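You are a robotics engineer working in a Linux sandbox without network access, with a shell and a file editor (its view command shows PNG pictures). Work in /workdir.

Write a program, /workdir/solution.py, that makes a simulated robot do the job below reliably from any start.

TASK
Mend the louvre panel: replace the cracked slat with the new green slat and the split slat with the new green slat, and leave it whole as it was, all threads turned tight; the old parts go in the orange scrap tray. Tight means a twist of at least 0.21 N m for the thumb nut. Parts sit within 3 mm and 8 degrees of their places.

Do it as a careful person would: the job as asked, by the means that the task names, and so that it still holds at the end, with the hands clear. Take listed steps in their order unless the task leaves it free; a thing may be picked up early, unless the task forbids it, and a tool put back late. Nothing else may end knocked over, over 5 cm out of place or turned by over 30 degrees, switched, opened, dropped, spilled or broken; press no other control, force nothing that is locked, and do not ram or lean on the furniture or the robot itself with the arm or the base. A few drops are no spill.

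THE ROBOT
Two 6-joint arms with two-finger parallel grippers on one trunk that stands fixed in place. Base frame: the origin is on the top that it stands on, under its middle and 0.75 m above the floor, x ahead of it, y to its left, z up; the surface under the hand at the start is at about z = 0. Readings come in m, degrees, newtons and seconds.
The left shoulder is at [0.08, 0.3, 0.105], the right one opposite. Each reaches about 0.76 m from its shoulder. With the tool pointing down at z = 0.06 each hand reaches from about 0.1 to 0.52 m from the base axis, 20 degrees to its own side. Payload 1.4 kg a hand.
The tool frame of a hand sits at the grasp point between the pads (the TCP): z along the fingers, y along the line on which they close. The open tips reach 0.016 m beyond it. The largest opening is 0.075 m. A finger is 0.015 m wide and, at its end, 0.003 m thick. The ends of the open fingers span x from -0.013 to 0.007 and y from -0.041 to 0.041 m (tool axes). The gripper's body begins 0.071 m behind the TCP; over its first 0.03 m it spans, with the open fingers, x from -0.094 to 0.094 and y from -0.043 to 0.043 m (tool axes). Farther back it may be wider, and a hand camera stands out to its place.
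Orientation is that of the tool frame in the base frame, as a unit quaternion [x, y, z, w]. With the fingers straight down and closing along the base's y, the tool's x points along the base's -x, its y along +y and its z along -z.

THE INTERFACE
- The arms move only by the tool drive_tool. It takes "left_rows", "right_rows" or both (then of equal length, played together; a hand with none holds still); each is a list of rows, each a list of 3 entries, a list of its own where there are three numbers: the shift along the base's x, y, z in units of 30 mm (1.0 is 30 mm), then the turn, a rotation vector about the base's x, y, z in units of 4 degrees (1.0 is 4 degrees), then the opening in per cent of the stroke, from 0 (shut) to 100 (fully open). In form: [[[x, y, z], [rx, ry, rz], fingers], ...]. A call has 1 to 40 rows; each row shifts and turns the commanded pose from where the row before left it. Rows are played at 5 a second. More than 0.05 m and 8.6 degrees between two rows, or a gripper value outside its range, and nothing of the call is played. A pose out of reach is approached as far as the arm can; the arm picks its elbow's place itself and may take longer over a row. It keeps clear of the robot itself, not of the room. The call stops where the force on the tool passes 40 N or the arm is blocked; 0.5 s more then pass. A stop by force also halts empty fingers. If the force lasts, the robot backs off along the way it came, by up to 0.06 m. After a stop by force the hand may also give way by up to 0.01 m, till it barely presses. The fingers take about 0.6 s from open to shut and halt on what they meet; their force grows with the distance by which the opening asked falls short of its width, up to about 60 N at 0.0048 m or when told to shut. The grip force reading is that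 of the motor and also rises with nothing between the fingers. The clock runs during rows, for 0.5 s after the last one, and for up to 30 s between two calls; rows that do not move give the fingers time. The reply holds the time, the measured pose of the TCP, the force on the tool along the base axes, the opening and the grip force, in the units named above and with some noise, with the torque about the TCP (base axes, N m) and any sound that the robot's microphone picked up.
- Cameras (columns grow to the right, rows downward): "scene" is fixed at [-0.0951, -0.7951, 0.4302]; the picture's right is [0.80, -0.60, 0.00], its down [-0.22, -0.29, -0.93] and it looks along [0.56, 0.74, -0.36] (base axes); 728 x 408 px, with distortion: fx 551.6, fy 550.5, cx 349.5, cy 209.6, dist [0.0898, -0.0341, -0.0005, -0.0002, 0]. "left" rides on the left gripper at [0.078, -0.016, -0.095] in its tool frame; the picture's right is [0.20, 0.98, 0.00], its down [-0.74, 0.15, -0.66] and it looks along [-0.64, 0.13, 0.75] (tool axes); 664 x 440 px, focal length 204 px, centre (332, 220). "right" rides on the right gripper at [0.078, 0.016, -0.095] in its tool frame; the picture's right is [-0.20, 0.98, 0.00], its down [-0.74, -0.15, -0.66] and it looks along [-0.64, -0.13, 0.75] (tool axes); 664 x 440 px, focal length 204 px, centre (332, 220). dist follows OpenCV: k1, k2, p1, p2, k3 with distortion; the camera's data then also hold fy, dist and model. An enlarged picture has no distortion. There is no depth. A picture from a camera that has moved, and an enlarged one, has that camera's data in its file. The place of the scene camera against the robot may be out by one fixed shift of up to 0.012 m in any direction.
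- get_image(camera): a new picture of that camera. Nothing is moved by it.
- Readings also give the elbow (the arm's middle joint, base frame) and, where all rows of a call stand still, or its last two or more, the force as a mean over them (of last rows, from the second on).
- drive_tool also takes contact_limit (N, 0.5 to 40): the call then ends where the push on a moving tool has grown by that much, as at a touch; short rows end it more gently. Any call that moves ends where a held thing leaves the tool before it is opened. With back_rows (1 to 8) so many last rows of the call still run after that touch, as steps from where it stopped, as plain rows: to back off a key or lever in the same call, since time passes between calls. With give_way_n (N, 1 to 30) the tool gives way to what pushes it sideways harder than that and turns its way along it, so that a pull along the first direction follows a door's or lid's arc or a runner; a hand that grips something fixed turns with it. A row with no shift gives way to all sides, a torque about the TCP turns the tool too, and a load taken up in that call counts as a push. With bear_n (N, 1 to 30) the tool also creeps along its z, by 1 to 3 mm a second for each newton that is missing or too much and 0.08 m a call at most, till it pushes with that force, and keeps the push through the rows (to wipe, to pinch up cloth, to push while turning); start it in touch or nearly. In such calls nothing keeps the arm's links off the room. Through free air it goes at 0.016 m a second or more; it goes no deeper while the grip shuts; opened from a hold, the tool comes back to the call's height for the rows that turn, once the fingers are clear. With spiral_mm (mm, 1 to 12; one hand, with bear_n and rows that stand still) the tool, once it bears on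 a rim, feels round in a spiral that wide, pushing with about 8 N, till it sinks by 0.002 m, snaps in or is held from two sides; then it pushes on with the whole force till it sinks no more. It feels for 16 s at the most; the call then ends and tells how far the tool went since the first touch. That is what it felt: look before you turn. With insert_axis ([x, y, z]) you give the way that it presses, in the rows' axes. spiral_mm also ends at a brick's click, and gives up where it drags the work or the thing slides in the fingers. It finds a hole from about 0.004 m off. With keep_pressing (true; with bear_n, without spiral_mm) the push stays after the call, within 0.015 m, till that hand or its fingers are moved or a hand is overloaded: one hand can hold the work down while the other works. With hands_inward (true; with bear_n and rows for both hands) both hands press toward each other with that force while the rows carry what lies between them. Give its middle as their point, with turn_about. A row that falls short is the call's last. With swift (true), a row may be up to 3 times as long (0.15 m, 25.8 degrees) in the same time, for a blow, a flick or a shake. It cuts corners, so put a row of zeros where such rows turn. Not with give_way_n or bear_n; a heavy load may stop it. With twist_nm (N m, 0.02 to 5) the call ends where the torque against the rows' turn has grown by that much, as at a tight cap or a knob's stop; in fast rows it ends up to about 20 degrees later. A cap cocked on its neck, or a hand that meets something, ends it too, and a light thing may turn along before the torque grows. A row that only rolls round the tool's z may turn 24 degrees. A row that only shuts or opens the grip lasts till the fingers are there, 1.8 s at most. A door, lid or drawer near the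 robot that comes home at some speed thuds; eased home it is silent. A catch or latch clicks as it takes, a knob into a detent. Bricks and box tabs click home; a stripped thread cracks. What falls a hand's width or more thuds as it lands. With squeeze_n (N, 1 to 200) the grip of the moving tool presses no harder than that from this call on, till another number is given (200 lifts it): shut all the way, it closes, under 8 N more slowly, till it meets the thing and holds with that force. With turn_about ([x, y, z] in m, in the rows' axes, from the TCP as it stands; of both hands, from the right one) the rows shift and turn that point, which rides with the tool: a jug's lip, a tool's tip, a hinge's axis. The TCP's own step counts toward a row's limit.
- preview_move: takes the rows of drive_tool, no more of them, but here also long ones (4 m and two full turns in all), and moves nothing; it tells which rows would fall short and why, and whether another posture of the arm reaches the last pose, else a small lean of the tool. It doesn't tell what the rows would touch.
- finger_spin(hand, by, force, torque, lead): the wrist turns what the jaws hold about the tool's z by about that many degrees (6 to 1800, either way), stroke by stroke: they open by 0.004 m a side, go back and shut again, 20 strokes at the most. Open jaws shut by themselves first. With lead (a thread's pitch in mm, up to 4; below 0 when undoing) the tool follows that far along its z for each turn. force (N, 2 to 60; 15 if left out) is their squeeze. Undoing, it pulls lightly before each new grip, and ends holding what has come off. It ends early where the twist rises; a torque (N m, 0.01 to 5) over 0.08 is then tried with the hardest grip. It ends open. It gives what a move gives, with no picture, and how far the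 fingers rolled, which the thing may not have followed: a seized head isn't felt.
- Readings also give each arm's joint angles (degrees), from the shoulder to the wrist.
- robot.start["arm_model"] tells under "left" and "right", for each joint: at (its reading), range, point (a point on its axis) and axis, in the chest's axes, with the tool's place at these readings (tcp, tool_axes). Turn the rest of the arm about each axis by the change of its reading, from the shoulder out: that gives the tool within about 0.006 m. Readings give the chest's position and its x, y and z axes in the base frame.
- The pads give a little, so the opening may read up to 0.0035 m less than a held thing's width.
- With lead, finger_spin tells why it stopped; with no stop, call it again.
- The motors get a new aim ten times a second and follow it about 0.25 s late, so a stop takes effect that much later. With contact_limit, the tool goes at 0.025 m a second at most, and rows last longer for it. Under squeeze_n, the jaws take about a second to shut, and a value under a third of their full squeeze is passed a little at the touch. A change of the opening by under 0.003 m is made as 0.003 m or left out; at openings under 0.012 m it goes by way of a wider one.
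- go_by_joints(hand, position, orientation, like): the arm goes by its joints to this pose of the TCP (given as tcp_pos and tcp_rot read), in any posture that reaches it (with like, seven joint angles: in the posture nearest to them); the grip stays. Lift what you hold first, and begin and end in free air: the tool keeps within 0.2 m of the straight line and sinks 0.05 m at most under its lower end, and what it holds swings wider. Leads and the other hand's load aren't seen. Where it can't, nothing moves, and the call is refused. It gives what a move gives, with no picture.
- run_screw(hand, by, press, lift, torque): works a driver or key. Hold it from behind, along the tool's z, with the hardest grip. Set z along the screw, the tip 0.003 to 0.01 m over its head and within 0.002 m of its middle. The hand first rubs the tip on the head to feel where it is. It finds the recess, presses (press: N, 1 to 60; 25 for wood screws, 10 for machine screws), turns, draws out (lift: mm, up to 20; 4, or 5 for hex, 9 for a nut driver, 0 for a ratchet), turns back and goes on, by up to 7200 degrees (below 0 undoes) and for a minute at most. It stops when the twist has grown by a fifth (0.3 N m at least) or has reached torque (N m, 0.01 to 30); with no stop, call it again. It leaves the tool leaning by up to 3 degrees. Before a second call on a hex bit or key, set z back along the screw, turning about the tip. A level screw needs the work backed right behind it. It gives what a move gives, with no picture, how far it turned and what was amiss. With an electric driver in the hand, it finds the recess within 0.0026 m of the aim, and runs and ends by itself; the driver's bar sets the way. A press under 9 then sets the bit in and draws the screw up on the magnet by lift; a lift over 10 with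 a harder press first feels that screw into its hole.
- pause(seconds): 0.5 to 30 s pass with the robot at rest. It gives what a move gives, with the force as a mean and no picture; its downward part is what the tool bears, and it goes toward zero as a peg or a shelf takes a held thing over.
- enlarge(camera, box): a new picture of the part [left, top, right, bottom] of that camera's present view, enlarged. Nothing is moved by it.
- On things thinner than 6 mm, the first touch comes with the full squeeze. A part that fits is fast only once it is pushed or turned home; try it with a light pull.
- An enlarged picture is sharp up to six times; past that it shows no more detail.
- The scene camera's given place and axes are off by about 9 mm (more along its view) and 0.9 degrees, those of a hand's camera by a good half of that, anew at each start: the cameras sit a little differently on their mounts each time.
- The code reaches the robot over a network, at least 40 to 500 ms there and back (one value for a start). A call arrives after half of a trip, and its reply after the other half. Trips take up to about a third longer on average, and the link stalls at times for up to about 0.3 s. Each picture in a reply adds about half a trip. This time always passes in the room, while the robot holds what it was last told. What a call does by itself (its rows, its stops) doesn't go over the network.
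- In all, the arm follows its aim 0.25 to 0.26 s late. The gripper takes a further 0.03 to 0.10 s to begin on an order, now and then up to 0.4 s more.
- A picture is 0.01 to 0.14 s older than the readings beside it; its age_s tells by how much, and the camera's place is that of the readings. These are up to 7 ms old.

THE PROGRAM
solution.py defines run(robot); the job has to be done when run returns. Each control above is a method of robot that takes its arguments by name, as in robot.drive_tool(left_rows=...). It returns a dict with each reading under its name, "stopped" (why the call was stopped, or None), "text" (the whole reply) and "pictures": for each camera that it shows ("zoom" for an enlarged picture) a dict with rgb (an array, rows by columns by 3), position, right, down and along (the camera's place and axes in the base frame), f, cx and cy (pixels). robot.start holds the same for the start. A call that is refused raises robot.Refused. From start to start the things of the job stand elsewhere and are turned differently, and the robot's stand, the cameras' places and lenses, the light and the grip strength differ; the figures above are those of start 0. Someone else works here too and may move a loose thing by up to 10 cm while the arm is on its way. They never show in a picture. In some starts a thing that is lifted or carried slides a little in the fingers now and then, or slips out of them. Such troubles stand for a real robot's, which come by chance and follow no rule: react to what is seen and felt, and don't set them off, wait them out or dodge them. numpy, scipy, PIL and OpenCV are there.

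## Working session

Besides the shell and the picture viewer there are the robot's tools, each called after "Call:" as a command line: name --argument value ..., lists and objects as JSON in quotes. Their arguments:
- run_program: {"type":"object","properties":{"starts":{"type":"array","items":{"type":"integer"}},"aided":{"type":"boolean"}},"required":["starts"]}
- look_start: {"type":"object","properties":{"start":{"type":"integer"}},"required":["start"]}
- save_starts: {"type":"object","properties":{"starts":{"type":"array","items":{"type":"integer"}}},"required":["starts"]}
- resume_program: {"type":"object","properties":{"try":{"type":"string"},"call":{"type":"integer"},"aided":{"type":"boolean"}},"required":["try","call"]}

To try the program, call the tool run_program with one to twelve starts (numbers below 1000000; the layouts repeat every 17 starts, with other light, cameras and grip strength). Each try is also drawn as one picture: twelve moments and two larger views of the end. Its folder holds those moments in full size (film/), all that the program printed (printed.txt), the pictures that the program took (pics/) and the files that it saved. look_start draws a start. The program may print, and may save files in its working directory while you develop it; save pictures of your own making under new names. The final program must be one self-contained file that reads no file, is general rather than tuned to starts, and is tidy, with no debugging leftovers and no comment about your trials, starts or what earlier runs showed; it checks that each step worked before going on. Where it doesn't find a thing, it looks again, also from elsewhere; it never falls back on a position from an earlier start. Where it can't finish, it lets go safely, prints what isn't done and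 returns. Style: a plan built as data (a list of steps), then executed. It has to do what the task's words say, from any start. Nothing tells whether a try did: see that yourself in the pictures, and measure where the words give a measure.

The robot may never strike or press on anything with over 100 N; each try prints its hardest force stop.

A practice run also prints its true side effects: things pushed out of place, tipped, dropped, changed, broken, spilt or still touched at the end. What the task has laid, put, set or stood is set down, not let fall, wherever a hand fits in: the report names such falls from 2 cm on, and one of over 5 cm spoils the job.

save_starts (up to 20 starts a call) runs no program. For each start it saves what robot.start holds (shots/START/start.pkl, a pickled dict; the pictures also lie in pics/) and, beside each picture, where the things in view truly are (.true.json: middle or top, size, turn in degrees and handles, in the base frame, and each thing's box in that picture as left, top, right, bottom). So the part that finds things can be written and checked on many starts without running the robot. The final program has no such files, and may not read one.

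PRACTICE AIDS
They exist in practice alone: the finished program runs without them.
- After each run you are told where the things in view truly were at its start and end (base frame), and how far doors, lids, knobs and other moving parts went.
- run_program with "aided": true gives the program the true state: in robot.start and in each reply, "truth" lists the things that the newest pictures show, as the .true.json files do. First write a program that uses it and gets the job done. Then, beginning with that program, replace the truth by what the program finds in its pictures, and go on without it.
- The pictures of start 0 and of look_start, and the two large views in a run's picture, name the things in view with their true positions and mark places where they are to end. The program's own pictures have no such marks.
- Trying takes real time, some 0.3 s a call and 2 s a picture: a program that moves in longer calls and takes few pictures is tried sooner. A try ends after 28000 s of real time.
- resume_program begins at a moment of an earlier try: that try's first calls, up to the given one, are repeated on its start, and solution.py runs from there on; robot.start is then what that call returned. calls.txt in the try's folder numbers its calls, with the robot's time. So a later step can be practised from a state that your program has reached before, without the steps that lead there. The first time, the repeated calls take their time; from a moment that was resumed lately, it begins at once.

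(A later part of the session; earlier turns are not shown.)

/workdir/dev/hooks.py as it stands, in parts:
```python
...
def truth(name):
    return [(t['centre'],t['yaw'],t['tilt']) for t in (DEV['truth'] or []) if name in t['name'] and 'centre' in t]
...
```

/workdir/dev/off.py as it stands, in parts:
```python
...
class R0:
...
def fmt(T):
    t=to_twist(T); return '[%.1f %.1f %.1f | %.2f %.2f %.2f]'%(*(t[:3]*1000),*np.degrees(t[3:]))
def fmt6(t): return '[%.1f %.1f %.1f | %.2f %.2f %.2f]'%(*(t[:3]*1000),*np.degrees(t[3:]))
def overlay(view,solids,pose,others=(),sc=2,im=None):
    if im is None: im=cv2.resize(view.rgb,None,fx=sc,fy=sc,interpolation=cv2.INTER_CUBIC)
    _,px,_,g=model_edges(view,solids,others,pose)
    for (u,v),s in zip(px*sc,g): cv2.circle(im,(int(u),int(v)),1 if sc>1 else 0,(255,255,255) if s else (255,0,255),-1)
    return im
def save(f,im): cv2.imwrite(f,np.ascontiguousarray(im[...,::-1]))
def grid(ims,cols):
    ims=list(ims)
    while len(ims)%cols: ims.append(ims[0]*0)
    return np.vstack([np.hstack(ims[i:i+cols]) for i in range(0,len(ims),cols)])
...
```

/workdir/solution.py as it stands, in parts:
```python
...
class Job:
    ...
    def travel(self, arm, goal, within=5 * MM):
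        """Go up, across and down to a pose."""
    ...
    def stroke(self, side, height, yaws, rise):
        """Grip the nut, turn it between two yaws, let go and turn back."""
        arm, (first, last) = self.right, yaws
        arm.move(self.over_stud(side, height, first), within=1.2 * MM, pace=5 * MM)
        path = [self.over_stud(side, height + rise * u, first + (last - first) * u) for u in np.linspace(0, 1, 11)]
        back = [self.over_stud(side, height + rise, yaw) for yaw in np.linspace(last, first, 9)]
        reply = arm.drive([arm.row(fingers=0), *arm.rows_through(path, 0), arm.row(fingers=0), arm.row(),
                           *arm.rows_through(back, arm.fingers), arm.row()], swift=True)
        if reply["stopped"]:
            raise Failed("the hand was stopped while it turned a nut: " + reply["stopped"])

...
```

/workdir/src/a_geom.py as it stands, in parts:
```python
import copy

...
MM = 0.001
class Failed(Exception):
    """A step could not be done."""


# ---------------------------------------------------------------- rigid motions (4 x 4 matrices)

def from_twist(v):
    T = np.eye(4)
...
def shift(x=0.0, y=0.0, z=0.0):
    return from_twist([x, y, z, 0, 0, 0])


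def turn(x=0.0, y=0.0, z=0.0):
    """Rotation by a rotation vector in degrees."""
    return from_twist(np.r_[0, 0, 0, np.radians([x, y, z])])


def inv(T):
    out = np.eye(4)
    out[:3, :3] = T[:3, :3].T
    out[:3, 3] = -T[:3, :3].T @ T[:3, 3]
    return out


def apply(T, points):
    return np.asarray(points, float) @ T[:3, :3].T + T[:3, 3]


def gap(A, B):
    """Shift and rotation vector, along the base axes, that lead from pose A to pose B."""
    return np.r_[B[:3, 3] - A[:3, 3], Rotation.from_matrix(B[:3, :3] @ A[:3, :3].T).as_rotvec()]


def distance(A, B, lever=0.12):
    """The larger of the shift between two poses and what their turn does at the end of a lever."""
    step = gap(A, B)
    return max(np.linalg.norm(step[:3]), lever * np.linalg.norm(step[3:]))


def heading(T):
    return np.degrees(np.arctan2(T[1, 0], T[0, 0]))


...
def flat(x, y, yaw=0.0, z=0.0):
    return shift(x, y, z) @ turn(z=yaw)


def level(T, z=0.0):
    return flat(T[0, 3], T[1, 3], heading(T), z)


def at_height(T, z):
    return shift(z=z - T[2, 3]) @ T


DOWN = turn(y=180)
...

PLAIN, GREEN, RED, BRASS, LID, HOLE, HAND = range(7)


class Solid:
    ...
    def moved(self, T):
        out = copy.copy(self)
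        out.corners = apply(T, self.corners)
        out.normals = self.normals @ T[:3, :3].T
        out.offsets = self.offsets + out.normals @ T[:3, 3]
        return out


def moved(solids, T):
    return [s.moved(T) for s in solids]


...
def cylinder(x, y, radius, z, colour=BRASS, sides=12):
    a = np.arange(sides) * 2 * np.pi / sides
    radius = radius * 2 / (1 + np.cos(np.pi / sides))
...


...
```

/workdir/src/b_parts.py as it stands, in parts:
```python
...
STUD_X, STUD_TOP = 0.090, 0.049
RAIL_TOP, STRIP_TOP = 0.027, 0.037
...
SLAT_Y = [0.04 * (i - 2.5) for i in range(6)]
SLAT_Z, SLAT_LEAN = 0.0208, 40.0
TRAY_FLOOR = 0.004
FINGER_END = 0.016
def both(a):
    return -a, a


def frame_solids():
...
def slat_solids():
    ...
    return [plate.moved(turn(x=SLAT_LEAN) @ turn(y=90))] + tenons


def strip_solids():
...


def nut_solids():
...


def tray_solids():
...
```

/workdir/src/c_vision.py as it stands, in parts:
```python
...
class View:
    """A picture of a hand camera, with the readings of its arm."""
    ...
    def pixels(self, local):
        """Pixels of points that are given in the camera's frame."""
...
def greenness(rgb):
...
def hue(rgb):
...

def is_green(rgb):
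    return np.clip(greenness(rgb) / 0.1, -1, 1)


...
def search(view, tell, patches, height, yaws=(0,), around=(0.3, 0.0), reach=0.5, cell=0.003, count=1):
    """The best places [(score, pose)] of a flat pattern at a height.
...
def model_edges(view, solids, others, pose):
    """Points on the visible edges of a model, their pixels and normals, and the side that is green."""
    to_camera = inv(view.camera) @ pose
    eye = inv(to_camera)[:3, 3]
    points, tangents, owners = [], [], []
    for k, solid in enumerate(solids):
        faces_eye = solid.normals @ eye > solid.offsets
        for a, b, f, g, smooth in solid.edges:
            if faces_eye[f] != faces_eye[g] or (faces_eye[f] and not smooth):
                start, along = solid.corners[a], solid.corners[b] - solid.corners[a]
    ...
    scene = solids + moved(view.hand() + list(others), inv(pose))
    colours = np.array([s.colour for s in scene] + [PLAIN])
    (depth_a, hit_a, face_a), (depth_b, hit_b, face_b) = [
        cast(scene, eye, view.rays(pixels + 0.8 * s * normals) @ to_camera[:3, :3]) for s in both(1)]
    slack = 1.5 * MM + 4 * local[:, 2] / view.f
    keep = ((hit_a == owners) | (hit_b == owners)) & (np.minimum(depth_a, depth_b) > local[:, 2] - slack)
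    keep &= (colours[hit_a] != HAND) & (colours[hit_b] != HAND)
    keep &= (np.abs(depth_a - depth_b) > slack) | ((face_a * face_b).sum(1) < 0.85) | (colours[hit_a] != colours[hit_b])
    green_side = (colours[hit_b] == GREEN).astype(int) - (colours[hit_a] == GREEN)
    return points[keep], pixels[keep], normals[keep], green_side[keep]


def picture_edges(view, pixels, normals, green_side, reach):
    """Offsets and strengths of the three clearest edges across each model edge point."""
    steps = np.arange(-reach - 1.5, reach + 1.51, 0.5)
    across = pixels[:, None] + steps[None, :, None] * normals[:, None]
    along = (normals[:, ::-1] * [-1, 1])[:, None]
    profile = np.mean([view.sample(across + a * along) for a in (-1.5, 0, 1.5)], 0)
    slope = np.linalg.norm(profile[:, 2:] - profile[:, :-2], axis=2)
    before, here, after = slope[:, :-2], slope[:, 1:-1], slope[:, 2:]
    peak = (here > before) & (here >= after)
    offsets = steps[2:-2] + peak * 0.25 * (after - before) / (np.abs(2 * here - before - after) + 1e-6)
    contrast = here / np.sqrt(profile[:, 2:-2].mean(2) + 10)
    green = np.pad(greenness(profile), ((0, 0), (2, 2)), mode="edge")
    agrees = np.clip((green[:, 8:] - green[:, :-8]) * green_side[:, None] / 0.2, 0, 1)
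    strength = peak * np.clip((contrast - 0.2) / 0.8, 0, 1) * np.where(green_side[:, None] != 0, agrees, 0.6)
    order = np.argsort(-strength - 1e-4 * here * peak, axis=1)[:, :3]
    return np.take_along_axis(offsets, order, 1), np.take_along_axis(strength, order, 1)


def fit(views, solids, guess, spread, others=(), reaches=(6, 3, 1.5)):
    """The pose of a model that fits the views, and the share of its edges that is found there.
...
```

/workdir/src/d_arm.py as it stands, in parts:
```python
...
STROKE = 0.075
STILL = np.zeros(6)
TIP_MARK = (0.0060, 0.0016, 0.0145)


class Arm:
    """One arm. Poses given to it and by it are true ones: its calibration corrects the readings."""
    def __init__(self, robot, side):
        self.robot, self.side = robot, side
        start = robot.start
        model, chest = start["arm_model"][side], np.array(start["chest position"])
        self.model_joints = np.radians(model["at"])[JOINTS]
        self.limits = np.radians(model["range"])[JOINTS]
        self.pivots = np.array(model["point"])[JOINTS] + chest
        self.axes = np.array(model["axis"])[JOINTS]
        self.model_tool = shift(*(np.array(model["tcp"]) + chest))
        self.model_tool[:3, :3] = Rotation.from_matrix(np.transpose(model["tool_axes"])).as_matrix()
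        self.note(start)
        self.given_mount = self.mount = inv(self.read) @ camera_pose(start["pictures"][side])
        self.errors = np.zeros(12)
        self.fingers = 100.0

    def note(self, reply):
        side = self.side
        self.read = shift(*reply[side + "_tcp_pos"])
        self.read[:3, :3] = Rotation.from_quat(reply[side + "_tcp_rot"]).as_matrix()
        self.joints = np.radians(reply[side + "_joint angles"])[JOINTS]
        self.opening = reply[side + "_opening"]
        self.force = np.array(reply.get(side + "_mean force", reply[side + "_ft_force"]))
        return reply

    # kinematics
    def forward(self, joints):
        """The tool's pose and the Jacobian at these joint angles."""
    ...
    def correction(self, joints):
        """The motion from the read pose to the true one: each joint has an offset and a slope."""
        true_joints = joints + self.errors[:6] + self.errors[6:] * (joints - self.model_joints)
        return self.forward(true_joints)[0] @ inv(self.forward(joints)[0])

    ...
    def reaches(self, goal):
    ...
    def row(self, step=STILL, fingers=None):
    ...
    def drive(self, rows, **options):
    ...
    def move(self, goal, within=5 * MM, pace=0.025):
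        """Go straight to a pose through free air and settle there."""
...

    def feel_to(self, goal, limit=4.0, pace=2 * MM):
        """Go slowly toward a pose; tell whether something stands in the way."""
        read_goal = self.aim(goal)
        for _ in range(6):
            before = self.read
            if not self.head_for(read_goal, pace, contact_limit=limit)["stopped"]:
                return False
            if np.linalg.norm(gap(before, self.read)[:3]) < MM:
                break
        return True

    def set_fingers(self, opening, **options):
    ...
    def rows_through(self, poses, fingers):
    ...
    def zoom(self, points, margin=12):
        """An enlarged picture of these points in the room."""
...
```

View /workdir/tmp/a.png

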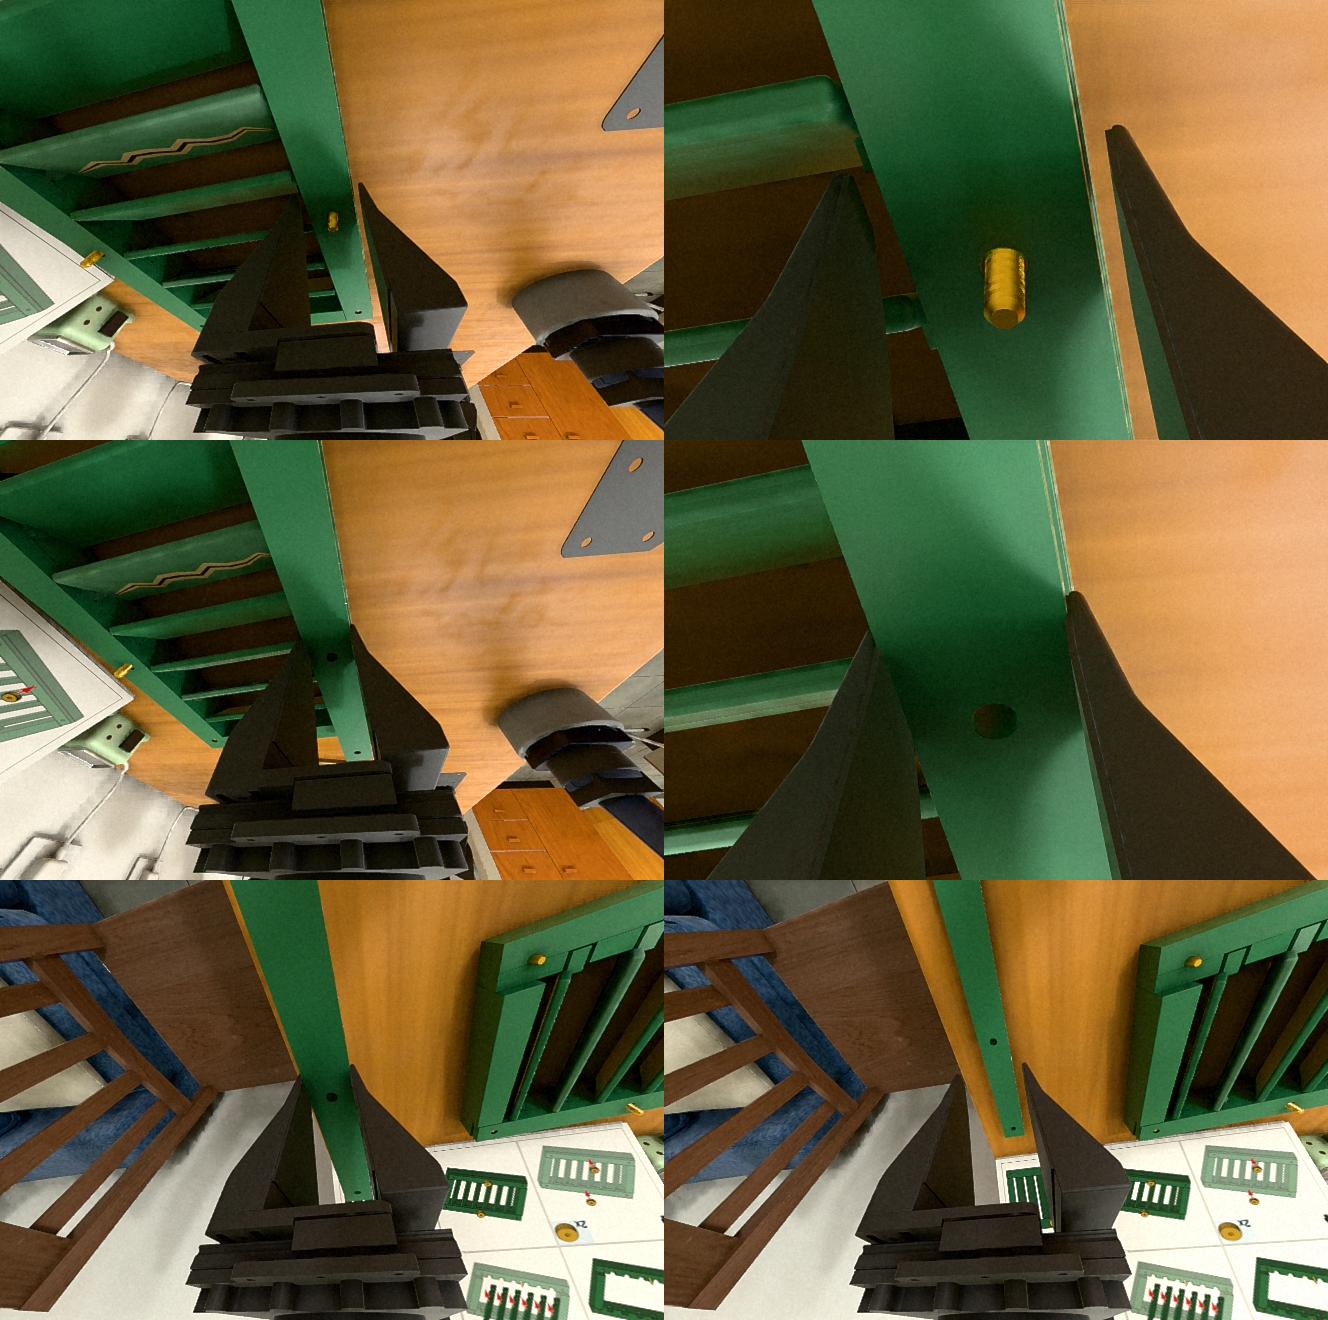

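```bash
cd /workdir; cp -r src tmp/src_v1; python3 - <<'E'
import re
p='src/c_vision.py'; s=open(p).read()
s=s.replace('''def is_green(rgb):
    return np.clip(greenness(rgb) / 0.1, -1, 1)
''','''def table_like(rgb):
    """How far the hue lies from that of the table (degrees), and whether the colour is as full as the table's."""
    fullness = (rgb[..., 0] - rgb[..., 2]) / (rgb[..., 0] + 10)
    wood = (fullness > 0.35) & (np.abs(hue(rgb) - 35) < 12)
    if not wood.any():
        return hue(rgb), wood
    return hue(rgb) - np.median(hue(rgb)[wood]), fullness > 0.5 * np.median(fullness[wood])


def is_bare(rgb):
    off, full = table_like(rgb)
    return full & (np.abs(off) < 10)


def is_green(rgb):
    return np.clip(greenness(rgb) / 0.1, -1, 1)


def is_orange(rgb):
    off, full = table_like(rgb)
    return np.where(full & (off < -10) & (rgb[..., 0] > 90), 1.0, -1.0)


def is_brass(rgb):
    off, full = table_like(rgb)
    return np.where(full & (off < 30), np.clip(off / 5 - 1, -1, 1), -1.0)
''')
s=s.replace('''    """Points on the visible edges of a model, their pixels and normals, and the side that is green."""''','''    """Points on the visible edges of a model, their pixels and normals, and the step in greenness across them."""''')
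s=s.replace('''    green_side = (colours[hit_b] == GREEN).astype(int) - (colours[hit_a] == GREEN)
    return points[keep], pixels[keep], normals[keep], green_side[keep]''','''    green_step = np.nan_to_num(GREENNESS[colours[hit_b]] - GREENNESS[colours[hit_a]])
    return points[keep], pixels[keep], normals[keep], green_step[keep]''')
s=s.replace('''    agrees = np.clip((green[:, 8:] - green[:, :-8]) * green_side[:, None] / 0.2, 0, 1)
    strength = peak * np.clip((contrast - 0.2) / 0.8, 0, 1) * np.where(green_side[:, None] != 0, agrees, 0.6)''','''    agrees = np.clip((green[:, 8:] - green[:, :-8]) / (0.3 * green_step[:, None] + 1e-9), 0, 1)
    strength = peak * np.clip((contrast - 0.2) / 0.8, 0, 1) * np.where(green_step[:, None] != 0, agrees, 0.6)''')
s=s.replace('green_side','green_step')
open(p,'w').write(s)
p='src/a_geom.py'; s=open(p).read()
s=s.replace('''PLAIN, GREEN, RED, BRASS, LID, HOLE, HAND = range(7)
''','''PLAIN, GREEN, ORANGE, BRASS, LID, HOLE, HAND = range(7)
GREENNESS = np.array([-0.25, 0.45, -0.45, -0.25, -0.12, np.nan, np.nan])
''')
s=s.replace('''    """A step could not be done."""
''','''    """A step could not be done."""


class Slipped(Failed):
    """A part is not in the fingers, or not as it should be."""
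''')
open(p,'w').write(s)
p='src/b_parts.py'; s=open(p).read()
s=s.replace('RED','ORANGE')
open(p,'w').write(s)
p='src/d_arm.py'; s=open(p).read()
s=s.replace('''        self.errors = np.zeros(12)
        self.fingers = 100.0
''','''        self.errors, self.base = np.zeros(12), np.eye(4)
        self.fingers = 100.0
        self.held = self.in_hand = None
''')
s=s.replace('''        return self.forward(true_joints)[0] @ inv(self.forward(joints)[0])''','''        return self.base @ self.forward(true_joints)[0] @ inv(self.forward(joints)[0])''')
s=s.replace('''        self.force = np.array(reply.get(side + "_mean force", reply[side + "_ft_force"]))
''','''        self.force = np.array(reply.get(side + "_mean force", reply[side + "_ft_force"]))
        self.torque = np.array(reply[side + "_torque"])
''')
s=s.replace('''    def feel_to(self''','''    def travel(self, goal, within=5 * MM):
        """Go up, across and down to a pose."""
        height = max(CLEAR, min(self.tool[2, 3], goal[2, 3]))
        if distance(at_height(self.tool, 0), at_height(goal, 0)) > 0.012:
            if self.tool[2, 3] < height - 0.01:
                self.move(at_height(self.tool, height), within=0.02)
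            if goal[2, 3] < height - 0.01:
                self.move(at_height(goal, height), within=0.02)
        self.move(goal, within)

    def feel_to(self''')
s=s.replace('''STILL = np.zeros(6)
''','''STILL = np.zeros(6)
CLEAR = 0.11
''')
open(p,'w').write(s)
E
cat > src/e_job.py <<'E'

# ---------------------------------------------------------------- finding things

NEAR, FAR = -1, 1
FRAME, TRAY, REST = ("frame", 0), ("tray", 0), ("rest", 0)
NEW_SLATS = [("slat", "new 0"), ("slat", "new 1")]
SEATS = {**{("nut", s): shift(s * STUD_X, 0, STRIP_TOP) for s in both(1)},
         **{("strip", s): shift(s * STUD_X, 0, RAIL_TOP) for s in both(1)},
         **{("slat", i): shift(0, y, SLAT_Z) for i, y in enumerate(SLAT_Y)}}
SOLIDS = {"frame": frame_solids(), "tray": tray_solids(), "rest": [],
          "nut": nut_solids(), "strip": strip_solids(), "slat": slat_solids()}
FOOTPRINTS = {"frame": (0.105, 0.15), "tray": (0.115, 0.075), "rest": (0.1, 0.065),
              "nut": (0.014, 0.014), "strip": (0.0145, 0.148), "slat": (0.086, 0.022)}

# How a thing shows from above: its colour, its pattern at a height, and its pose over that pattern.
Look = namedtuple("Look", "tell patches height yaws pose")
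LOOKS = {
    "frame": Look(is_green, [(0.125, 0.17, -1), (0.105, 0.15, 1), (0.075, 0.124, 0)], STRIP_TOP, range(-60, 61, 4), shift()),
    "tray": Look(is_orange, [(0.135, 0.095, -1), (0.115, 0.075, 1)], 0.02, range(-88, 91, 4), shift()),
    "strip": Look(is_green, [(0.026, 0.165, -1), (0.0145, 0.148, 1)], 0.008, range(-180, 0, 3), shift()),
    "nut": Look(is_brass, [(0.021, 0.021, -1), (0.016, 0.016, 0), (0.011, 0.011, 1)], 0.014, [0], shift()),
    "slat": Look(is_green, [(0.1, 0.034, -1), (0.086, 0.022, 0), (0.073, 0.02, 1)], 0.009, range(-88, 91, 4),
                 shift(z=0.0075) @ turn(x=90 - SLAT_LEAN)),
    "racked slat": Look(is_green, [(0.1, 0.032, -1), (0.086, 0.022, 0), (0.073, 0.012, 1)], REST_Z, range(-60, 61, 4),
                        shift(z=REST_Z)),
}
SURE, LIKELY, FAINT = 0.55, 0.35, 0.15
CELL = 0.004
TABLE = np.dstack([*np.mgrid[0.06:0.5:CELL, -0.56:0.56:CELL], np.zeros((110, 280))])
LOOKOUT = 0.19
HOMES = {"right": flat(0.25, -0.40, 0, 0.16) @ DOWN, "left": flat(0.24, 0.42, 0, 0.16) @ DOWN}


def on_table(pose):
    """A fitted pose of a level thing, put back on the table."""
    return level(pose)


class Room:
    """What is known of the table: the poses of things, what sits in the frame, and where the top is bare."""

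    def __init__(self, arms):
        self.arms = arms
        self.pose = {}
        self.seated = set(SEATS)
        self.bare = np.zeros(TABLE.shape[:2], bool)

    def solids(self, thing):
        parts = sorted(self.seated) if thing == FRAME else []
        return SOLIDS[thing[0]] + [solid for part in parts for solid in moved(SOLIDS[part[0]], SEATS[part])]

    def scenery(self, without=None):
        poses = {**self.pose, **{arm.held: arm.tool @ arm.in_hand for arm in self.arms if arm.held}}
        return [solid for thing, pose in poses.items() if thing != without for solid in moved(self.solids(thing), pose)]

    def survey(self, arm, x, y):
        """Look down on a place from high up, and note where the table is bare."""
        arm.travel(flat(np.clip(x - 0.08, 0.17, 0.3), y, 0, LOOKOUT) @ DOWN, within=0.02)
        view = arm.look()
        colours, seen = view.colours(TABLE, self.scenery())
        self.bare[seen] = is_bare(colours[seen])
        return view

    def candidates(self, view, thing, look, around, reach):
        """Poses [(share, pose)] at which a thing may be seen, the best fitting first."""
        known = [pose[:2, 3] for other, pose in self.pose.items() if other != thing and other[0] == thing[0]]
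        fits = []
        for score, place in search(view, look.tell, look.patches, look.height, look.yaws, around, reach, count=4):
            if score > 0.3 and all(np.linalg.norm(place[:2, 3] - other) > 0.02 for other in known):
                spread = (12, 12, 12, 5, 5, 5) if thing == FRAME else (8, 8, 4, 12 if thing[0] == "slat" else 2, 2, 4)
                pose, share = fit([view], self.solids(thing), place @ look.pose, spread, self.scenery(thing), (12, 6, 3, 1.5))
                fits.append((share, pose))
                if share > SURE:
                    break
        return sorted(fits, key=lambda found: -found[0])

    def find(self, arm, thing, around, looks=None):
        """Look for a thing from above, first around a place and then from elsewhere; return the view."""
        x, y = around
        for dx, dy, reach in ((0, 0, 0.14), (-0.04, -0.07, 0.2), (0.04, 0.07, 0.2), (0, -0.16, 0.35), (0, 0.16, 0.35)):
            view = self.survey(arm, x + dx, y + dy)
            for look in looks or [thing[0]]:
                for share, pose in self.candidates(view, thing, LOOKS[look], around, reach)[:1]:
                    if share > LIKELY:
                        self.pose[thing] = pose
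                        return view
        raise Failed(f"a {thing[0]} is not to be seen")

    def sight(self, thing, views, enough=FAINT):
        """Bring a thing's pose up to date from close by; False if it is not where it was."""
        before = self.pose[thing] if thing[0] == "slat" else level(self.pose[thing])
        spread = (5, 5, 3, 4 if thing[0] == "slat" else 1, 1, 0.1 if thing[0] == "nut" else 3)
        pose, share = fit(views, self.solids(thing), before, spread, self.scenery(thing))
        seen = share > SURE or (share > enough and distance(before, pose, lever=0.08) < 6 * MM)
        if seen:
            self.pose[thing] = pose
        return seen

    def approach(self, arm, thing, stance, looks=None, within=3 * MM):
        """Go to the pose stance(pose of a thing), and see the thing from there."""
        for enough in (SURE, FAINT, FAINT, FAINT):
            arm.travel(stance(self.pose[thing]), within)
            views = [arm.look()]
            if thing[0] == "nut":
                views = [arm.zoom(apply(self.pose[thing], SOLIDS["nut"][0].corners))]
            if self.sight(thing, views, enough):
                return
            self.find(arm, thing, self.pose[thing][:2, 3], looks)
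        raise Failed(f"a {thing[0]} does not stay in sight")

    def free_spot(self, footprint, wish, room, usable):
        """A level pose near a wished one at which a footprint has bare table around it."""
        free = self.bare.copy()
        for thing, pose in self.pose.items():
            free &= (np.abs(apply(inv(level(pose)), TABLE)[..., :2]) > FOOTPRINTS[thing[0]]).any(-1)
        clearance = cv2.distanceTransform(np.uint8(free), cv2.DIST_L2, 5) * CELL
        radius = int(np.hypot(*footprint) / CELL) + 1
        cells = np.dstack([*np.mgrid[-radius:radius + 1, -radius:radius + 1] * CELL, np.zeros((2 * radius + 1,) * 2)])
        away = np.linalg.norm(TABLE[..., :2] - wish[:2, 3], axis=-1)
        yaws, scores = heading(wish) + np.array([0, -8, 8, -16, 16]), []
        for yaw in yaws:
            covered = (np.abs(apply(turn(z=-yaw), cells)[..., :2]) <= footprint).all(-1)
            least = cv2.erode(clearance, np.uint8(covered), borderValue=0)
            scores.append(np.where(least > 0, np.minimum(least, room) - 0.08 * away - 1e-4 * abs(yaw - yaws[0]), -1))
        scores = np.array(scores)
        for _ in range(30):
            k, i, j = np.unravel_index(scores.argmax(), scores.shape)
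            spot = flat(*TABLE[i, j, :2], yaws[k])
            if scores[k, i, j] > -1 and usable(spot):
                return spot
            scores[:, np.linalg.norm(TABLE - TABLE[i, j], axis=-1) < 0.015] = -1
        return None


# ---------------------------------------------------------------- the job

# A way to hold a part: the tool's pose in the part's axes, the opening before the grip, and the width held.
Grip = namedtuple("Grip", "tool gap width")
NUT_HEIGHT, PITCH, THREAD = 0.0225, MM, 6 * MM
GRIPS = {
    "nut": Grip(shift(z=NUT_HEIGHT) @ DOWN, 0.038, 0.0268),
    "strip": Grip(flat(0, -0.012, 90, 0.0195) @ DOWN, 0.038, 0.028),
    "slat": Grip(turn(x=SLAT_LEAN) @ shift(-0.015, 0, 0.0197) @ DOWN, 0.016, 0.005),
}
SIDE_GRIP = Grip(shift(z=0.0095) @ DOWN, 0.06, 0.042)


def raised(pose, height):
    return shift(z=height) @ pose


class Job:
    def __init__(self, robot):
        self.right, self.left = Arm(robot, "right"), Arm(robot, "left")
        self.room = Room([self.right, self.left])
        self.damaged = []

    @property
    def frame(self):
        return self.room.pose[FRAME]

    def hover(self, place, within=3 * MM):
        """Take the right hand to a pose that is given in the frame's axes, and see the frame from there."""
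        self.room.approach(self.right, FRAME, lambda frame: level(frame) @ place, within=within)

    def go_home(self, arm):
        arm.travel(HOMES[arm.side], within=0.02)

    # getting ready

    def calibrate_mount(self, arm, places):
        for place in places:
            arm.travel(place @ shift(z=0.07) @ DOWN, within=0.02)
            if arm.calibrate_mount():
                return
        raise Failed(f"the {arm.side} fingertips are not to be seen")

    def calibrate_joints(self, arm, first_view, viewpoints):
        """Look at the frame from several sides; return its pose as this arm has it."""
        room = self.room
        sightings = [(first_view, inv(first_view.camera) @ self.frame)]
        room.pose[FRAME], misfit = arm.calibrate_joints(sightings)
        for x, y, z, yaw, roll in viewpoints:
            arm.travel(self.frame @ flat(x, y, yaw, z) @ turn(x=roll) @ DOWN, within=0.02)
            view = arm.look()
            pose, share = fit([view], room.solids(FRAME), self.frame, (10, 10, 10, 3, 3, 3), reaches=(10, 5, 3, 1.5))
            if share > LIKELY:
                sightings.append((view, inv(view.camera) @ pose))
                room.pose[FRAME], misfit = arm.calibrate_joints(sightings)
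        print("DEV", len(sightings), misfit, np.degrees(arm.errors).round(2), fmt6(gap(arm.given_mount, arm.mount)))
        return len(sightings) > len(viewpoints) / 2 and misfit < 2

    def calibrate_right(self):
        arm, room = self.right, self.room
        room.find(arm, FRAME, (0.34, -0.17))
        self.calibrate_mount(arm, [level(self.frame) @ shift(x, y) for x, y in ((-0.04, -0.225), (-0.04, 0.21), (0.03, -0.24))])
        viewpoints = [(-0.09, -0.02, 0.11, -20, 0), (-0.08, 0, 0.11, 90, 0), (0.07, 0, 0.10, 80, 0), (0.07, 0, 0.10, 0, 0),
                      (0, 0.10, 0.12, 0, 35), (0, -0.06, 0.12, 0, 35), (-0.04, 0.08, 0.14, 0, 0)]
        for _ in range(3):
            if self.calibrate_joints(arm, room.find(arm, FRAME, self.frame[:2, 3]), viewpoints):
                return
        raise Failed("the right arm's views of the frame do not agree")

    def calibrate_left(self):
        arm, room = self.left, self.room
        self.go_home(self.right)
        self.calibrate_mount(arm, [flat(x, y) for x, y in ((0.27, 0.36), (0.16, 0.06), (0.38, 0.02))])
        viewpoints = [(-0.1, 0.15, 0.11, -30, 0), (-0.04, 0.05, 0.13, 0, -30), (-0.12, 0.2, 0.12, -55, 0),
                      (-0.02, 0.2, 0.12, 0, -35), (-0.1, 0.15, 0.12, 30, 0)]
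        frame = level(self.frame)
        for _ in range(3):
            arm.travel(frame @ flat(-0.1, 0.14, -10, 0.17) @ DOWN, within=0.02)
            view = arm.look()
            for share, pose in room.candidates(view, FRAME, LOOKS["frame"], frame[:2, 3], 0.14)[:1]:
                room.pose[FRAME] = pose
                if share > LIKELY and self.calibrate_joints(arm, view, viewpoints):
                    arm.base, room.pose[FRAME] = frame @ inv(self.frame), frame
                    return
        raise Failed("the left arm's views of the frame do not agree")

    def find_damage(self):
        """Cracks show as lines that are not green on a slat's upper face."""
        x, z = np.mgrid[-0.06:0.06:0.002, -0.012:0.0141:0.001]
        face = apply(turn(x=SLAT_LEAN), np.dstack([x, np.full_like(x, 0.0032), z]))
        for y in (0.09, 0.03, 0.14):
            self.hover(flat(-0.05, y, 0, 0.14) @ DOWN, within=0.01)
            cracked = []
            for i in range(len(SLAT_Y)):
                colours, seen = self.right.plain_view.colours(apply(self.frame @ SEATS["slat", i], face), self.room.scenery())
                cracked.append(np.mean(greenness(colours[seen]) < 0) if seen.sum() > 50 else 0.0)
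            order = np.argsort(cracked)[::-1]
            print("DEV", np.round(cracked, 3))
            if cracked[order[1]] > 0.02 + 3 * cracked[order[2]]:
                self.damaged = [("slat", int(i)) for i in sorted(order[:2], reverse=True)]
                return
        raise Failed("the two damaged slats cannot be told from the others")

    def find_supplies(self):
        room = self.room
        room.find(self.left, TRAY, (0.3, 0.34))
        for slat in NEW_SLATS:
            room.find(self.left, slat, (0.3, 0.2), ["racked slat"])
        near, far = sorted((room.pose[slat] for slat in NEW_SLATS), key=lambda pose: pose[1, 3])
        room.pose.update({NEW_SLATS[0]: near, NEW_SLATS[1]: far, REST: level(near) @ shift(y=0.5 * distance(near, far))})
        self.go_home(self.left)

    # taking hold and letting go

    def close_on(self, arm, part, pose, grip):
        """Shut the fingers on a part at a pose."""
        arm.set_fingers(0)
        if abs(arm.opening - grip.width) > 3 * MM:
            arm.set_fingers(grip.gap)
            arm.feel_to(arm.tool @ shift(z=-0.04))
            raise Slipped(f"the fingers did not get hold of a {part[0]}")
        arm.held, arm.in_hand, arm.grip = part, inv(arm.tool) @ pose, grip
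        self.room.pose.pop(part, None)
        self.room.seated.discard(part)

    def check_hold(self, arm):
        if abs(arm.opening - arm.grip.width) > 3 * MM:
            part = arm.held
            self.room.pose[part] = level(arm.tool @ arm.in_hand) @ LOOKS[part[0]].pose
            arm.held = None
            raise Slipped(f"a {part[0]} slipped out of the fingers")

    def inspect_hold(self, arm):
        """See how far the held part lies from where the fingers should have it."""
        self.check_hold(arm)
        kind, views = arm.held[0], [arm.look()]
        if kind != "slat":
            close = arm.zoom(apply(arm.tool @ arm.in_hand, SOLIDS["nut"][0].corners))
            views = [close] if kind == "nut" else views + [close]
        solids = moved(SOLIDS[kind], arm.in_hand)
        pose, share = fit(views, solids, views[0].tool, (5, 1, 3, 1, 3, 1), self.room.scenery(arm.held))
        if share > FAINT:
            arm.in_hand = inv(views[0].tool) @ pose @ arm.in_hand
        print("DEV in hand", fmt(arm.grip.tool @ arm.in_hand), share)
        return share > FAINT

    def let_go(self, arm, back):
        """Open the fingers and draw them back along their length."""
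        part, pose = arm.held, arm.tool @ arm.in_hand
        arm.set_fingers(arm.grip.gap)
        arm.held = None
        arm.feel_to(arm.tool @ shift(z=-back), limit=8, pace=4 * MM)
        return part, pose

    def set_down(self, arm, pose):
        """Carry the held part to a pose on something, lower it until it touches, and let go."""
        goal = pose @ inv(arm.in_hand)
        arm.travel(raised(goal, 0.012), within=2 * MM)
        self.check_hold(arm)
        arm.feel_to(raised(goal, -0.006), limit=3, pace=MM)

    def lift(self, arm, height):
        if arm.feel_to(raised(arm.tool, height), limit=8):
            raise Failed(f"a {arm.held[0]} is stuck")
        self.check_hold(arm)

    def pick_up(self, arm, part, grip, place=lambda pose: pose, looks=None):
        """Pick up a loose part; place(pose) gives the axes in which the grip is meant."""
        arm.set_fingers(grip.gap)
        self.room.approach(arm, part, lambda pose: place(pose) @ grip.tool @ shift(z=-0.05), looks)
        arm.move(place(self.room.pose[part]) @ grip.tool @ shift(z=-0.03), within=MM)
        self.room.sight(part, [arm.look()], LIKELY)
        pose = self.room.pose[part]
        goal = place(pose) @ grip.tool
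        arm.move(goal @ shift(z=-0.025), within=MM)
        if grip is SIDE_GRIP:
            arm.feel_to(raised(goal, -0.005), limit=3, pace=MM)
        else:
            arm.feel_to(goal)
        self.close_on(arm, part, pose if part[0] == "slat" else place(pose), grip)
        self.lift(arm, 0.04)

    def take_out(self, part):
        """Take a strip or a slat out of the frame."""
        arm, grip = self.right, GRIPS[part[0]]
        place = SEATS[part] @ grip.tool
        arm.set_fingers(grip.gap)
        self.hover(place @ shift(z=-0.05))
        arm.move(self.frame @ place @ shift(z=-0.025), within=MM)
        self.room.sight(FRAME, [arm.look()])
        arm.move(self.frame @ place @ shift(z=-0.022), within=MM)
        arm.feel_to(self.frame @ place)
        print("DEV at", fmt(inv(self.frame @ place) @ arm.tool))
        self.close_on(arm, part, self.frame @ SEATS[part], grip)
        self.lift(arm, 0.04)

    def seat(self, part, lead_in, rests_at, bias, probes):
        """Lower the held part from lead_in above its seat until it rests; probes are tried if it lands on something."""
        arm = self.right

        def tool(height, offset):
            return raised(SEATS[part], height) @ bias @ offset @ inv(arm.in_hand)

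        for offset in probes:
            self.check_hold(arm)
            self.hover(tool(lead_in + 0.015, offset))
            self.inspect_hold(arm)
            arm.move(self.frame @ tool(lead_in + 0.004, offset), within=MM)
            self.room.sight(FRAME, [arm.look()])
            arm.move(self.frame @ tool(lead_in + 0.002, offset), within=0.5 * MM)
            for height in np.linspace(lead_in, rests_at - 0.004, 4)[1:]:
                print("DEV seat", fmt(inv(self.frame @ SEATS[part]) @ arm.tool @ arm.in_hand), arm.force)
                if arm.feel_to(self.frame @ tool(height, offset), pace=MM):
                    break
            height = (inv(self.frame @ SEATS[part]) @ arm.tool @ arm.in_hand)[2, 3]
            print("DEV seat end", fmt(inv(self.frame @ SEATS[part]) @ arm.tool @ arm.in_hand), arm.force)
            if height < rests_at + 2.5 * MM:
                self.check_hold(arm)
                self.let_go(arm, 0.03)
                self.room.seated.add(part)
                return
            self.lift(arm, lead_in + 0.01 - height)
        raise Failed(f"a {part[0]} does not go into its seat")

    def spot_for(self, footprint, wish, room, grip):
        """A bare place near a wished one where the right hand can lay a part."""
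        def usable(spot):
            return self.right.reaches(spot @ grip) and self.right.reaches(raised(spot @ grip, 0.07))

        for dy in (0, -0.08, 0.08):
            self.room.survey(self.right, wish[0, 3] - 0.05, wish[1, 3] + dy)
            spot = self.room.free_spot(footprint, wish, room, usable)
            print("DEV spot", None if spot is None else fmt(spot))
            if spot is not None:
                return spot
        raise Failed("there is no free place on the table")

    def lay_aside(self, spot):
        self.set_down(self.right, spot)
        part, pose = self.let_go(self.right, 0.035)
        self.room.pose[part] = level(pose) @ LOOKS[part[0]].pose

    # nuts

    def over_stud(self, side, height, yaw):
        return self.frame @ SEATS["nut", side] @ flat(0, 0, yaw, NUT_HEIGHT + height) @ DOWN

    def follow_frame(self, side):
        """The frame creeps while a nut is turned."""
        screen = cylinder(side * STUD_X, 0, 0.016, (STRIP_TOP, 0.06), HAND).moved(self.frame)
        pose, share = fit([self.right.look()], self.room.solids(FRAME), level(self.frame), (5, 5, 3, 1, 1, 3), [screen])
        if share > FAINT:
            self.room.pose[FRAME] = pose

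    def stroke(self, side, height, yaws, rise):
        """Grip the nut, turn it between two yaws, let go and turn back."""
        arm, (first, last) = self.right, yaws
        arm.move(self.over_stud(side, height, first), within=1.2 * MM, pace=5 * MM)
        path = [self.over_stud(side, height + rise * u, first + (last - first) * u) for u in np.linspace(0, 1, 11)]
        back = [self.over_stud(side, height + rise, yaw) for yaw in np.linspace(last, first, 9)]
        reply = arm.drive([arm.row(fingers=0), *arm.rows_through(path, 0), arm.row(fingers=0), arm.row(),
                           *arm.rows_through(back, arm.fingers), arm.row()], swift=True)
        if reply["stopped"]:
            raise Failed("the hand was stopped while it turned a nut: " + reply["stopped"])

    def take_off_nut(self, side):
        arm, nut, grip = self.right, ("nut", side), GRIPS["nut"]
        spot = self.spot_for((0.02, 0.02), flat(0.16, 0.02 + 0.03 * side, 50), 0.03, grip.tool)
        arm.set_fingers(grip.gap)
        self.hover(SEATS[nut] @ flat(0, 0, -45, 0.048) @ DOWN)
        rise = 0.0
        for count in range(1, 25):
            self.stroke(side, rise, (-45, 135), PITCH / 2)
            rise = min(rise + PITCH / 2, THREAD)
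            if count % 3 == 1:
                self.follow_frame(side)
            if count > 2 * THREAD / PITCH:
                arm.move(self.over_stud(side, rise, -45), within=MM)
                arm.set_fingers(0)
                pose = self.over_stud(side, rise, -45) @ inv(grip.tool)
                in_hand = inv(arm.tool) @ pose
                if not arm.feel_to(self.over_stud(side, rise + 0.012, -45), limit=5):
                    self.close_on(arm, nut, arm.tool @ in_hand, grip)
                    return self.lay_aside(spot)
                arm.set_fingers(grip.gap)
        raise Failed("a nut does not come off")

    def put_on_nut(self, side):
        arm, nut = self.right, ("nut", side)

        def facing(pose):
            return flat(pose[0, 3], pose[1, 3], 50)

        self.pick_up(arm, nut, GRIPS["nut"], facing)
        self.inspect_hold(arm)
        probes = [shift(x * MM, y * MM) for x, y in ((0, 0), (0, 0), (1.2, 0), (-1.2, 0), (0, 1.2), (0, -1.2))]
        self.seat(nut, STUD_TOP - STRIP_TOP + MM, THREAD, turn(z=90), probes)

    def run_down_nut(self, side):
        arm = self.right
        self.hover(SEATS["nut", side] @ flat(0, 0, 135, 0.055) @ DOWN)
        height = THREAD
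        for count in range(10):
            press = 0.7 * MM if count < 3 else 0
            self.stroke(side, height + press, (135, -45), -PITCH / 2 - 2 * press)
            height -= PITCH / 2
            print("DEV", truth("nut"))
            if count % 3 == 0:
                self.follow_frame(side)
        for count in range(10):
            arm.move(self.over_stud(side, height, 135), within=1.2 * MM, pace=5 * MM)
            arm.set_fingers(0)
            path = [self.over_stud(side, height - PITCH / 2 * u, 135 - 180 * u) for u in np.linspace(0, 1, 25)]
            reply = arm.drive(arm.rows_through(path, 0), twist_nm=0.1)
            print("DEV", truth("nut"), heading(inv(self.frame) @ arm.tool @ inv(DOWN)), arm.torque)
            if reply["stopped"]:
                for _ in range(12):
                    here = heading(inv(self.frame) @ arm.tool @ inv(DOWN))
                    arm.drive(arm.rows_through([self.over_stud(side, height, here), self.over_stud(side, height, here - 3)], 0) + [arm.row()] * 3)
                    print("DEV tighten", heading(inv(self.frame) @ arm.tool @ inv(DOWN)), arm.torque, truth("frame"))
                    if abs(arm.torque[2]) > 0.28:
                        break
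                arm.set_fingers(GRIPS["nut"].gap)
                arm.feel_to(arm.tool @ shift(z=-0.03), limit=8, pace=4 * MM)
                return
            arm.set_fingers(GRIPS["nut"].gap)
            height = max(height - PITCH / 2, 0)
            arm.drive(arm.rows_through([self.over_stud(side, height, yaw) for yaw in np.linspace(-45, 135, 9)], arm.fingers), swift=True)
        raise Failed("a nut does not get tight")

    # strips

    def take_off_strip(self, side):
        strip = ("strip", side)
        spot = self.spot_for((0.0145, 0.148), flat(0.32, -0.42 + 0.035 * side, -90), 0.02, GRIPS["strip"].tool)
        self.take_out(strip)
        self.right.travel(flat(0.3, -0.27, 45, CLEAR) @ DOWN, within=0.02)
        self.lay_aside(spot)

    def put_on_strip(self, side):
        strip = ("strip", side)
        self.pick_up(self.right, strip, GRIPS["strip"], level)
        self.inspect_hold(self.right)
        self.right.travel(flat(0.3, -0.27, 45, CLEAR) @ DOWN, within=0.02)
        probes = [flat(0, y * MM, yaw) for y, yaw in ((0, 0), (0, 0.5), (0, -0.5), (1.2, 0), (-1.2, 0))]
        self.seat(strip, STUD_TOP - RAIL_TOP + MM, 0, shift(side * 0.4 * MM), probes)

    # slats

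    def take_out_slat(self, k):
        slat, grip = self.damaged[k], GRIPS["slat"]
        upright = shift(0, 0.008, 0.0185)
        spot = self.spot_for((0.09, 0.036), level(self.frame) @ shift(-0.02, 0.2), 0.03, upright @ grip.tool)
        self.take_out(slat)
        self.inspect_hold(self.right)
        self.lay_aside(spot @ upright)
        self.room.pose[slat] = spot @ LOOKS["slat"].pose

    def scrap_slat(self, k):
        arm, room, slat = self.left, self.room, self.damaged[k]
        self.go_home(self.right)

        def lying(pose):
            return level(pose, 0.0075)

        self.pick_up(arm, slat, SIDE_GRIP, lying)
        self.inspect_hold(arm)
        place = shift(0, 0.03 - 0.06 * k, TRAY_FLOOR)
        room.approach(arm, TRAY, lambda tray: level(tray) @ place @ shift(z=0.1) @ DOWN)
        goal = level(room.pose[TRAY]) @ place @ shift(z=0.0075) @ SIDE_GRIP.tool
        arm.grip = SIDE_GRIP._replace(gap=0.049)
        self.set_down(arm, goal @ arm.in_hand)
        _, room.pose["slat", f"old {k}"] = self.let_go(arm, 0.05)
        self.go_home(arm)
        arm.look()

    def put_in_slat(self, k):
        arm, slat = self.right, self.damaged[k]
        self.pick_up(arm, NEW_SLATS[k], GRIPS["slat"], looks=["racked slat"])
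        arm.travel(level(self.frame) @ shift(0, 0.2, 0.095) @ inv(arm.in_hand), within=0.02)
        self.inspect_hold(arm)
        probes = [shift(x * MM, y * MM) for x, y in ((0, 0), (0, 0), (1.2, 0), (-1.2, 0), (0, 2), (0, -2))]
        arm.held = slat
        self.seat(slat, 0.04, 0, shift(), probes)
E
cat > src/f_plan.py <<'E'


PLAN = [
    ("calibrate the right arm", Job.calibrate_right),
    ("find the damaged slats", Job.find_damage),
    ("calibrate the left arm", Job.calibrate_left),
    ("find the new slats and the tray", Job.find_supplies),
    ("take off the near nut", Job.take_off_nut, NEAR),
    ("take off the far nut", Job.take_off_nut, FAR),
    ("take off the near strip", Job.take_off_strip, NEAR),
    ("take off the far strip", Job.take_off_strip, FAR),
    ("take out the first damaged slat", Job.take_out_slat, 0),
    ("lay it in the scrap tray", Job.scrap_slat, 0),
    ("put a new slat in its place", Job.put_in_slat, 0),
    ("take out the second damaged slat", Job.take_out_slat, 1),
    ("lay it in the scrap tray", Job.scrap_slat, 1),
    ("put a new slat in its place", Job.put_in_slat, 1),
    ("put on the far strip", Job.put_on_strip, FAR),
    ("put on the near strip", Job.put_on_strip, NEAR),
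    ("put on the far nut", Job.put_on_nut, FAR),
    ("run down the far nut", Job.run_down_nut, FAR),
    ("put on the near nut", Job.put_on_nut, NEAR),
    ("run down the near nut", Job.run_down_nut, NEAR),
]
E
sed -i 's/^import copy$/import copy\nfrom collections import namedtuple/' src/a_geom.py
sed -i 's/^TRAY_FLOOR = 0.004$/TRAY_FLOOR, REST_Z = 0.004, 0.030/' src/b_parts.py
sed -i 's/self.held = self.in_hand = None/self.held = self.in_hand = self.grip = None/' src/d_arm.py
cat > dev/t10.py <<'E'
exec(open('/workdir/dev/off.py').read())
import time
ims=[]
for n in range(17):
    r=R0(n); a=Arm(r,'left'); v=View(r.start['pictures']['left'],a); v.rgb=np.asarray(r.start['pictures']['left']['rgb'])
    room=Room([a]); t=time.time()
    c=room.candidates(v,TRAY,LOOKS['tray'],(.3,.34),.14); t1=time.time()-t
    im=None
    if c: im=overlay(v,SOLIDS['tray'],c[0][1],sc=1)
    d=room.candidates(v,NEW_SLATS[0],LOOKS['racked slat'],(.3,.2),.14)
    if d: im=overlay(v,SOLIDS['slat'],d[0][1],sc=1,im=im)
    print(n,'%.1f'%t1,[(round(s,2),fmt(p)) for s,p in c[:2]],[(round(s,2),fmt(p)) for s,p in d[:2]])
    ims.append(im if im is not None else v.rgb)
save('tmp/a.png',grid([i[:260] for i in ims[:12]],3))
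E
python3 dev/t10.py
```

```text
0 0.2 [(0.04, '[320.9 370.3 -1.4 | 0.25 -0.50 -6.45]'), (0.0, '[356.1 366.9 -1.2 | -0.38 -0.57 -6.54]')] [(0.37, '[312.0 220.2 29.8 | -0.74 0.65 -14.79]'), (0.09, '[340.5 212.8 29.6 | -0.94 1.08 -15.02]')]
1 0.1 [(0.68, '[329.9 369.5 -3.5 | 0.81 0.27 3.16]')] [(0.33, '[339.5 209.7 29.2 | -5.28 -0.80 13.56]'), (0.08, '[385.7 221.0 29.6 | -5.36 -1.22 13.68]')]
2 0.2 [(0.2, '[330.1 370.3 -0.2 | -0.08 -0.06 -2.22]'), (0.01, '[366.2 406.6 -1.1 | -0.59 0.82 89.04]')] [(0.24, '[320.9 221.6 29.9 | 3.77 0.62 9.27]'), (0.18, '[330.6 160.7 33.4 | 5.68 1.32 7.43]')]
3 0.1 [(1.0, '[325.7 384.0 -2.2 | 0.09 0.46 -3.60]')] [(0.13, '[332.0 241.3 30.1 | 3.15 0.05 -7.18]'), (0.04, '[322.4 180.0 31.4 | 4.41 1.09 -8.85]')]
4 0.1 [(0.77, '[323.5 368.6 -1.0 | 0.15 1.33 2.52]')] [(1.0, '[340.6 209.7 27.7 | -1.23 0.27 0.93]')]
5 0.2 [(0.52, '[328.1 379.1 2.7 | 0.70 1.73 -4.24]'), (0.0, '[370.8 348.0 -7.3 | -0.93 2.75 85.22]')] [(1.0, '[317.7 233.0 29.3 | 4.48 0.93 -4.24]')]
6 0.1 [(0.86, '[310.2 356.0 -4.1 | -0.67 -1.37 3.41]')] [(0.24, '[353.0 219.1 29.5 | -5.79 -0.86 13.03]'), (0.09, '[370.3 164.4 29.1 | -9.98 -1.20 12.20]')]
7 0.1 [(0.72, '[331.3 372.6 -0.9 | 0.75 0.51 2.05]')] [(0.08, '[345.8 242.8 30.0 | 0.57 0.27 3.46]'), (0.07, '[348.5 181.6 30.1 | -1.48 0.55 3.48]')]
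8 0.1 [(0.94, '[328.5 374.3 -1.2 | -0.27 0.93 -0.25]')] [(0.13, '[357.2 231.6 30.1 | 2.34 0.11 1.29]'), (0.09, '[387.2 232.3 30.0 | 2.49 0.04 1.30]')]
9 0.1 [(0.57, '[324.5 369.1 -3.0 | 0.29 0.12 2.95]')] [(0.12, '[332.1 219.1 29.7 | -1.18 -0.03 4.17]'), (0.08, '[392.4 223.7 29.9 | -1.16 -0.35 4.37]')]
10 0.1 [(0.72, '[272.1 377.5 -1.8 | -0.28 -1.16 -1.05]'), (0.06, '[311.8 338.2 -2.2 | -1.35 -0.69 88.83]')] [(0.1, '[277.5 253.1 30.1 | 0.69 -0.05 -19.44]'), (0.0, '[311.4 224.3 29.4 | -0.28 0.45 -60.25]')]
11 0.1 [(0.68, '[326.9 361.1 -0.7 | -1.73 1.04 3.96]')] [(0.16, '[334.5 206.2 30.5 | 0.97 0.22 -3.28]'), (0.09, '[362.7 204.3 29.9 | 1.16 0.68 -3.51]')]
12 0.1 [(0.57, '[320.7 373.0 -1.3 | 0.68 -0.58 -2.29]')] [(0.1, '[327.8 221.5 30.1 | 1.24 -0.10 -9.45]'), (0.02, '[321.0 168.0 29.7 | -1.42 0.46 -22.68]')]
13 0.1 [(0.56, '[277.0 374.7 -4.4 | -1.00 0.64 -0.95]')] [(0.11, '[282.2 220.6 29.3 | -7.15 -0.77 11.58]'), (0.03, '[291.7 247.0 30.1 | -4.95 1.20 -23.00]')]
14 0.2 [(0.42, '[331.9 363.5 -2.6 | -0.03 -0.71 3.06]'), (0.01, '[397.8 367.1 -1.3 | -0.25 -0.24 3.64]')] [(0.14, '[343.5 218.2 29.4 | -8.14 -0.94 11.17]'), (0.07, '[356.6 162.9 28.7 | -12.12 -0.88 9.05]')]
15 0.2 [(0.06, '[312.4 382.4 -1.1 | 0.24 -0.13 -10.80]'), (0.01, '[372.1 372.4 -1.8 | -0.19 -0.13 -63.29]')] [(0.17, '[383.9 223.5 31.0 | 9.90 1.22 4.99]'), (0.09, '[345.7 219.9 31.0 | 10.64 1.24 4.93]')]
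16 0.1 [(1.0, '[338.9 344.0 -6.0 | -1.70 -1.82 0.47]')] [(0.09, '[337.9 192.9 29.5 | -2.13 0.01 -1.53]'), (0.04, '[363.5 159.5 29.6 | 2.66 -1.15 -55.01]')]
```

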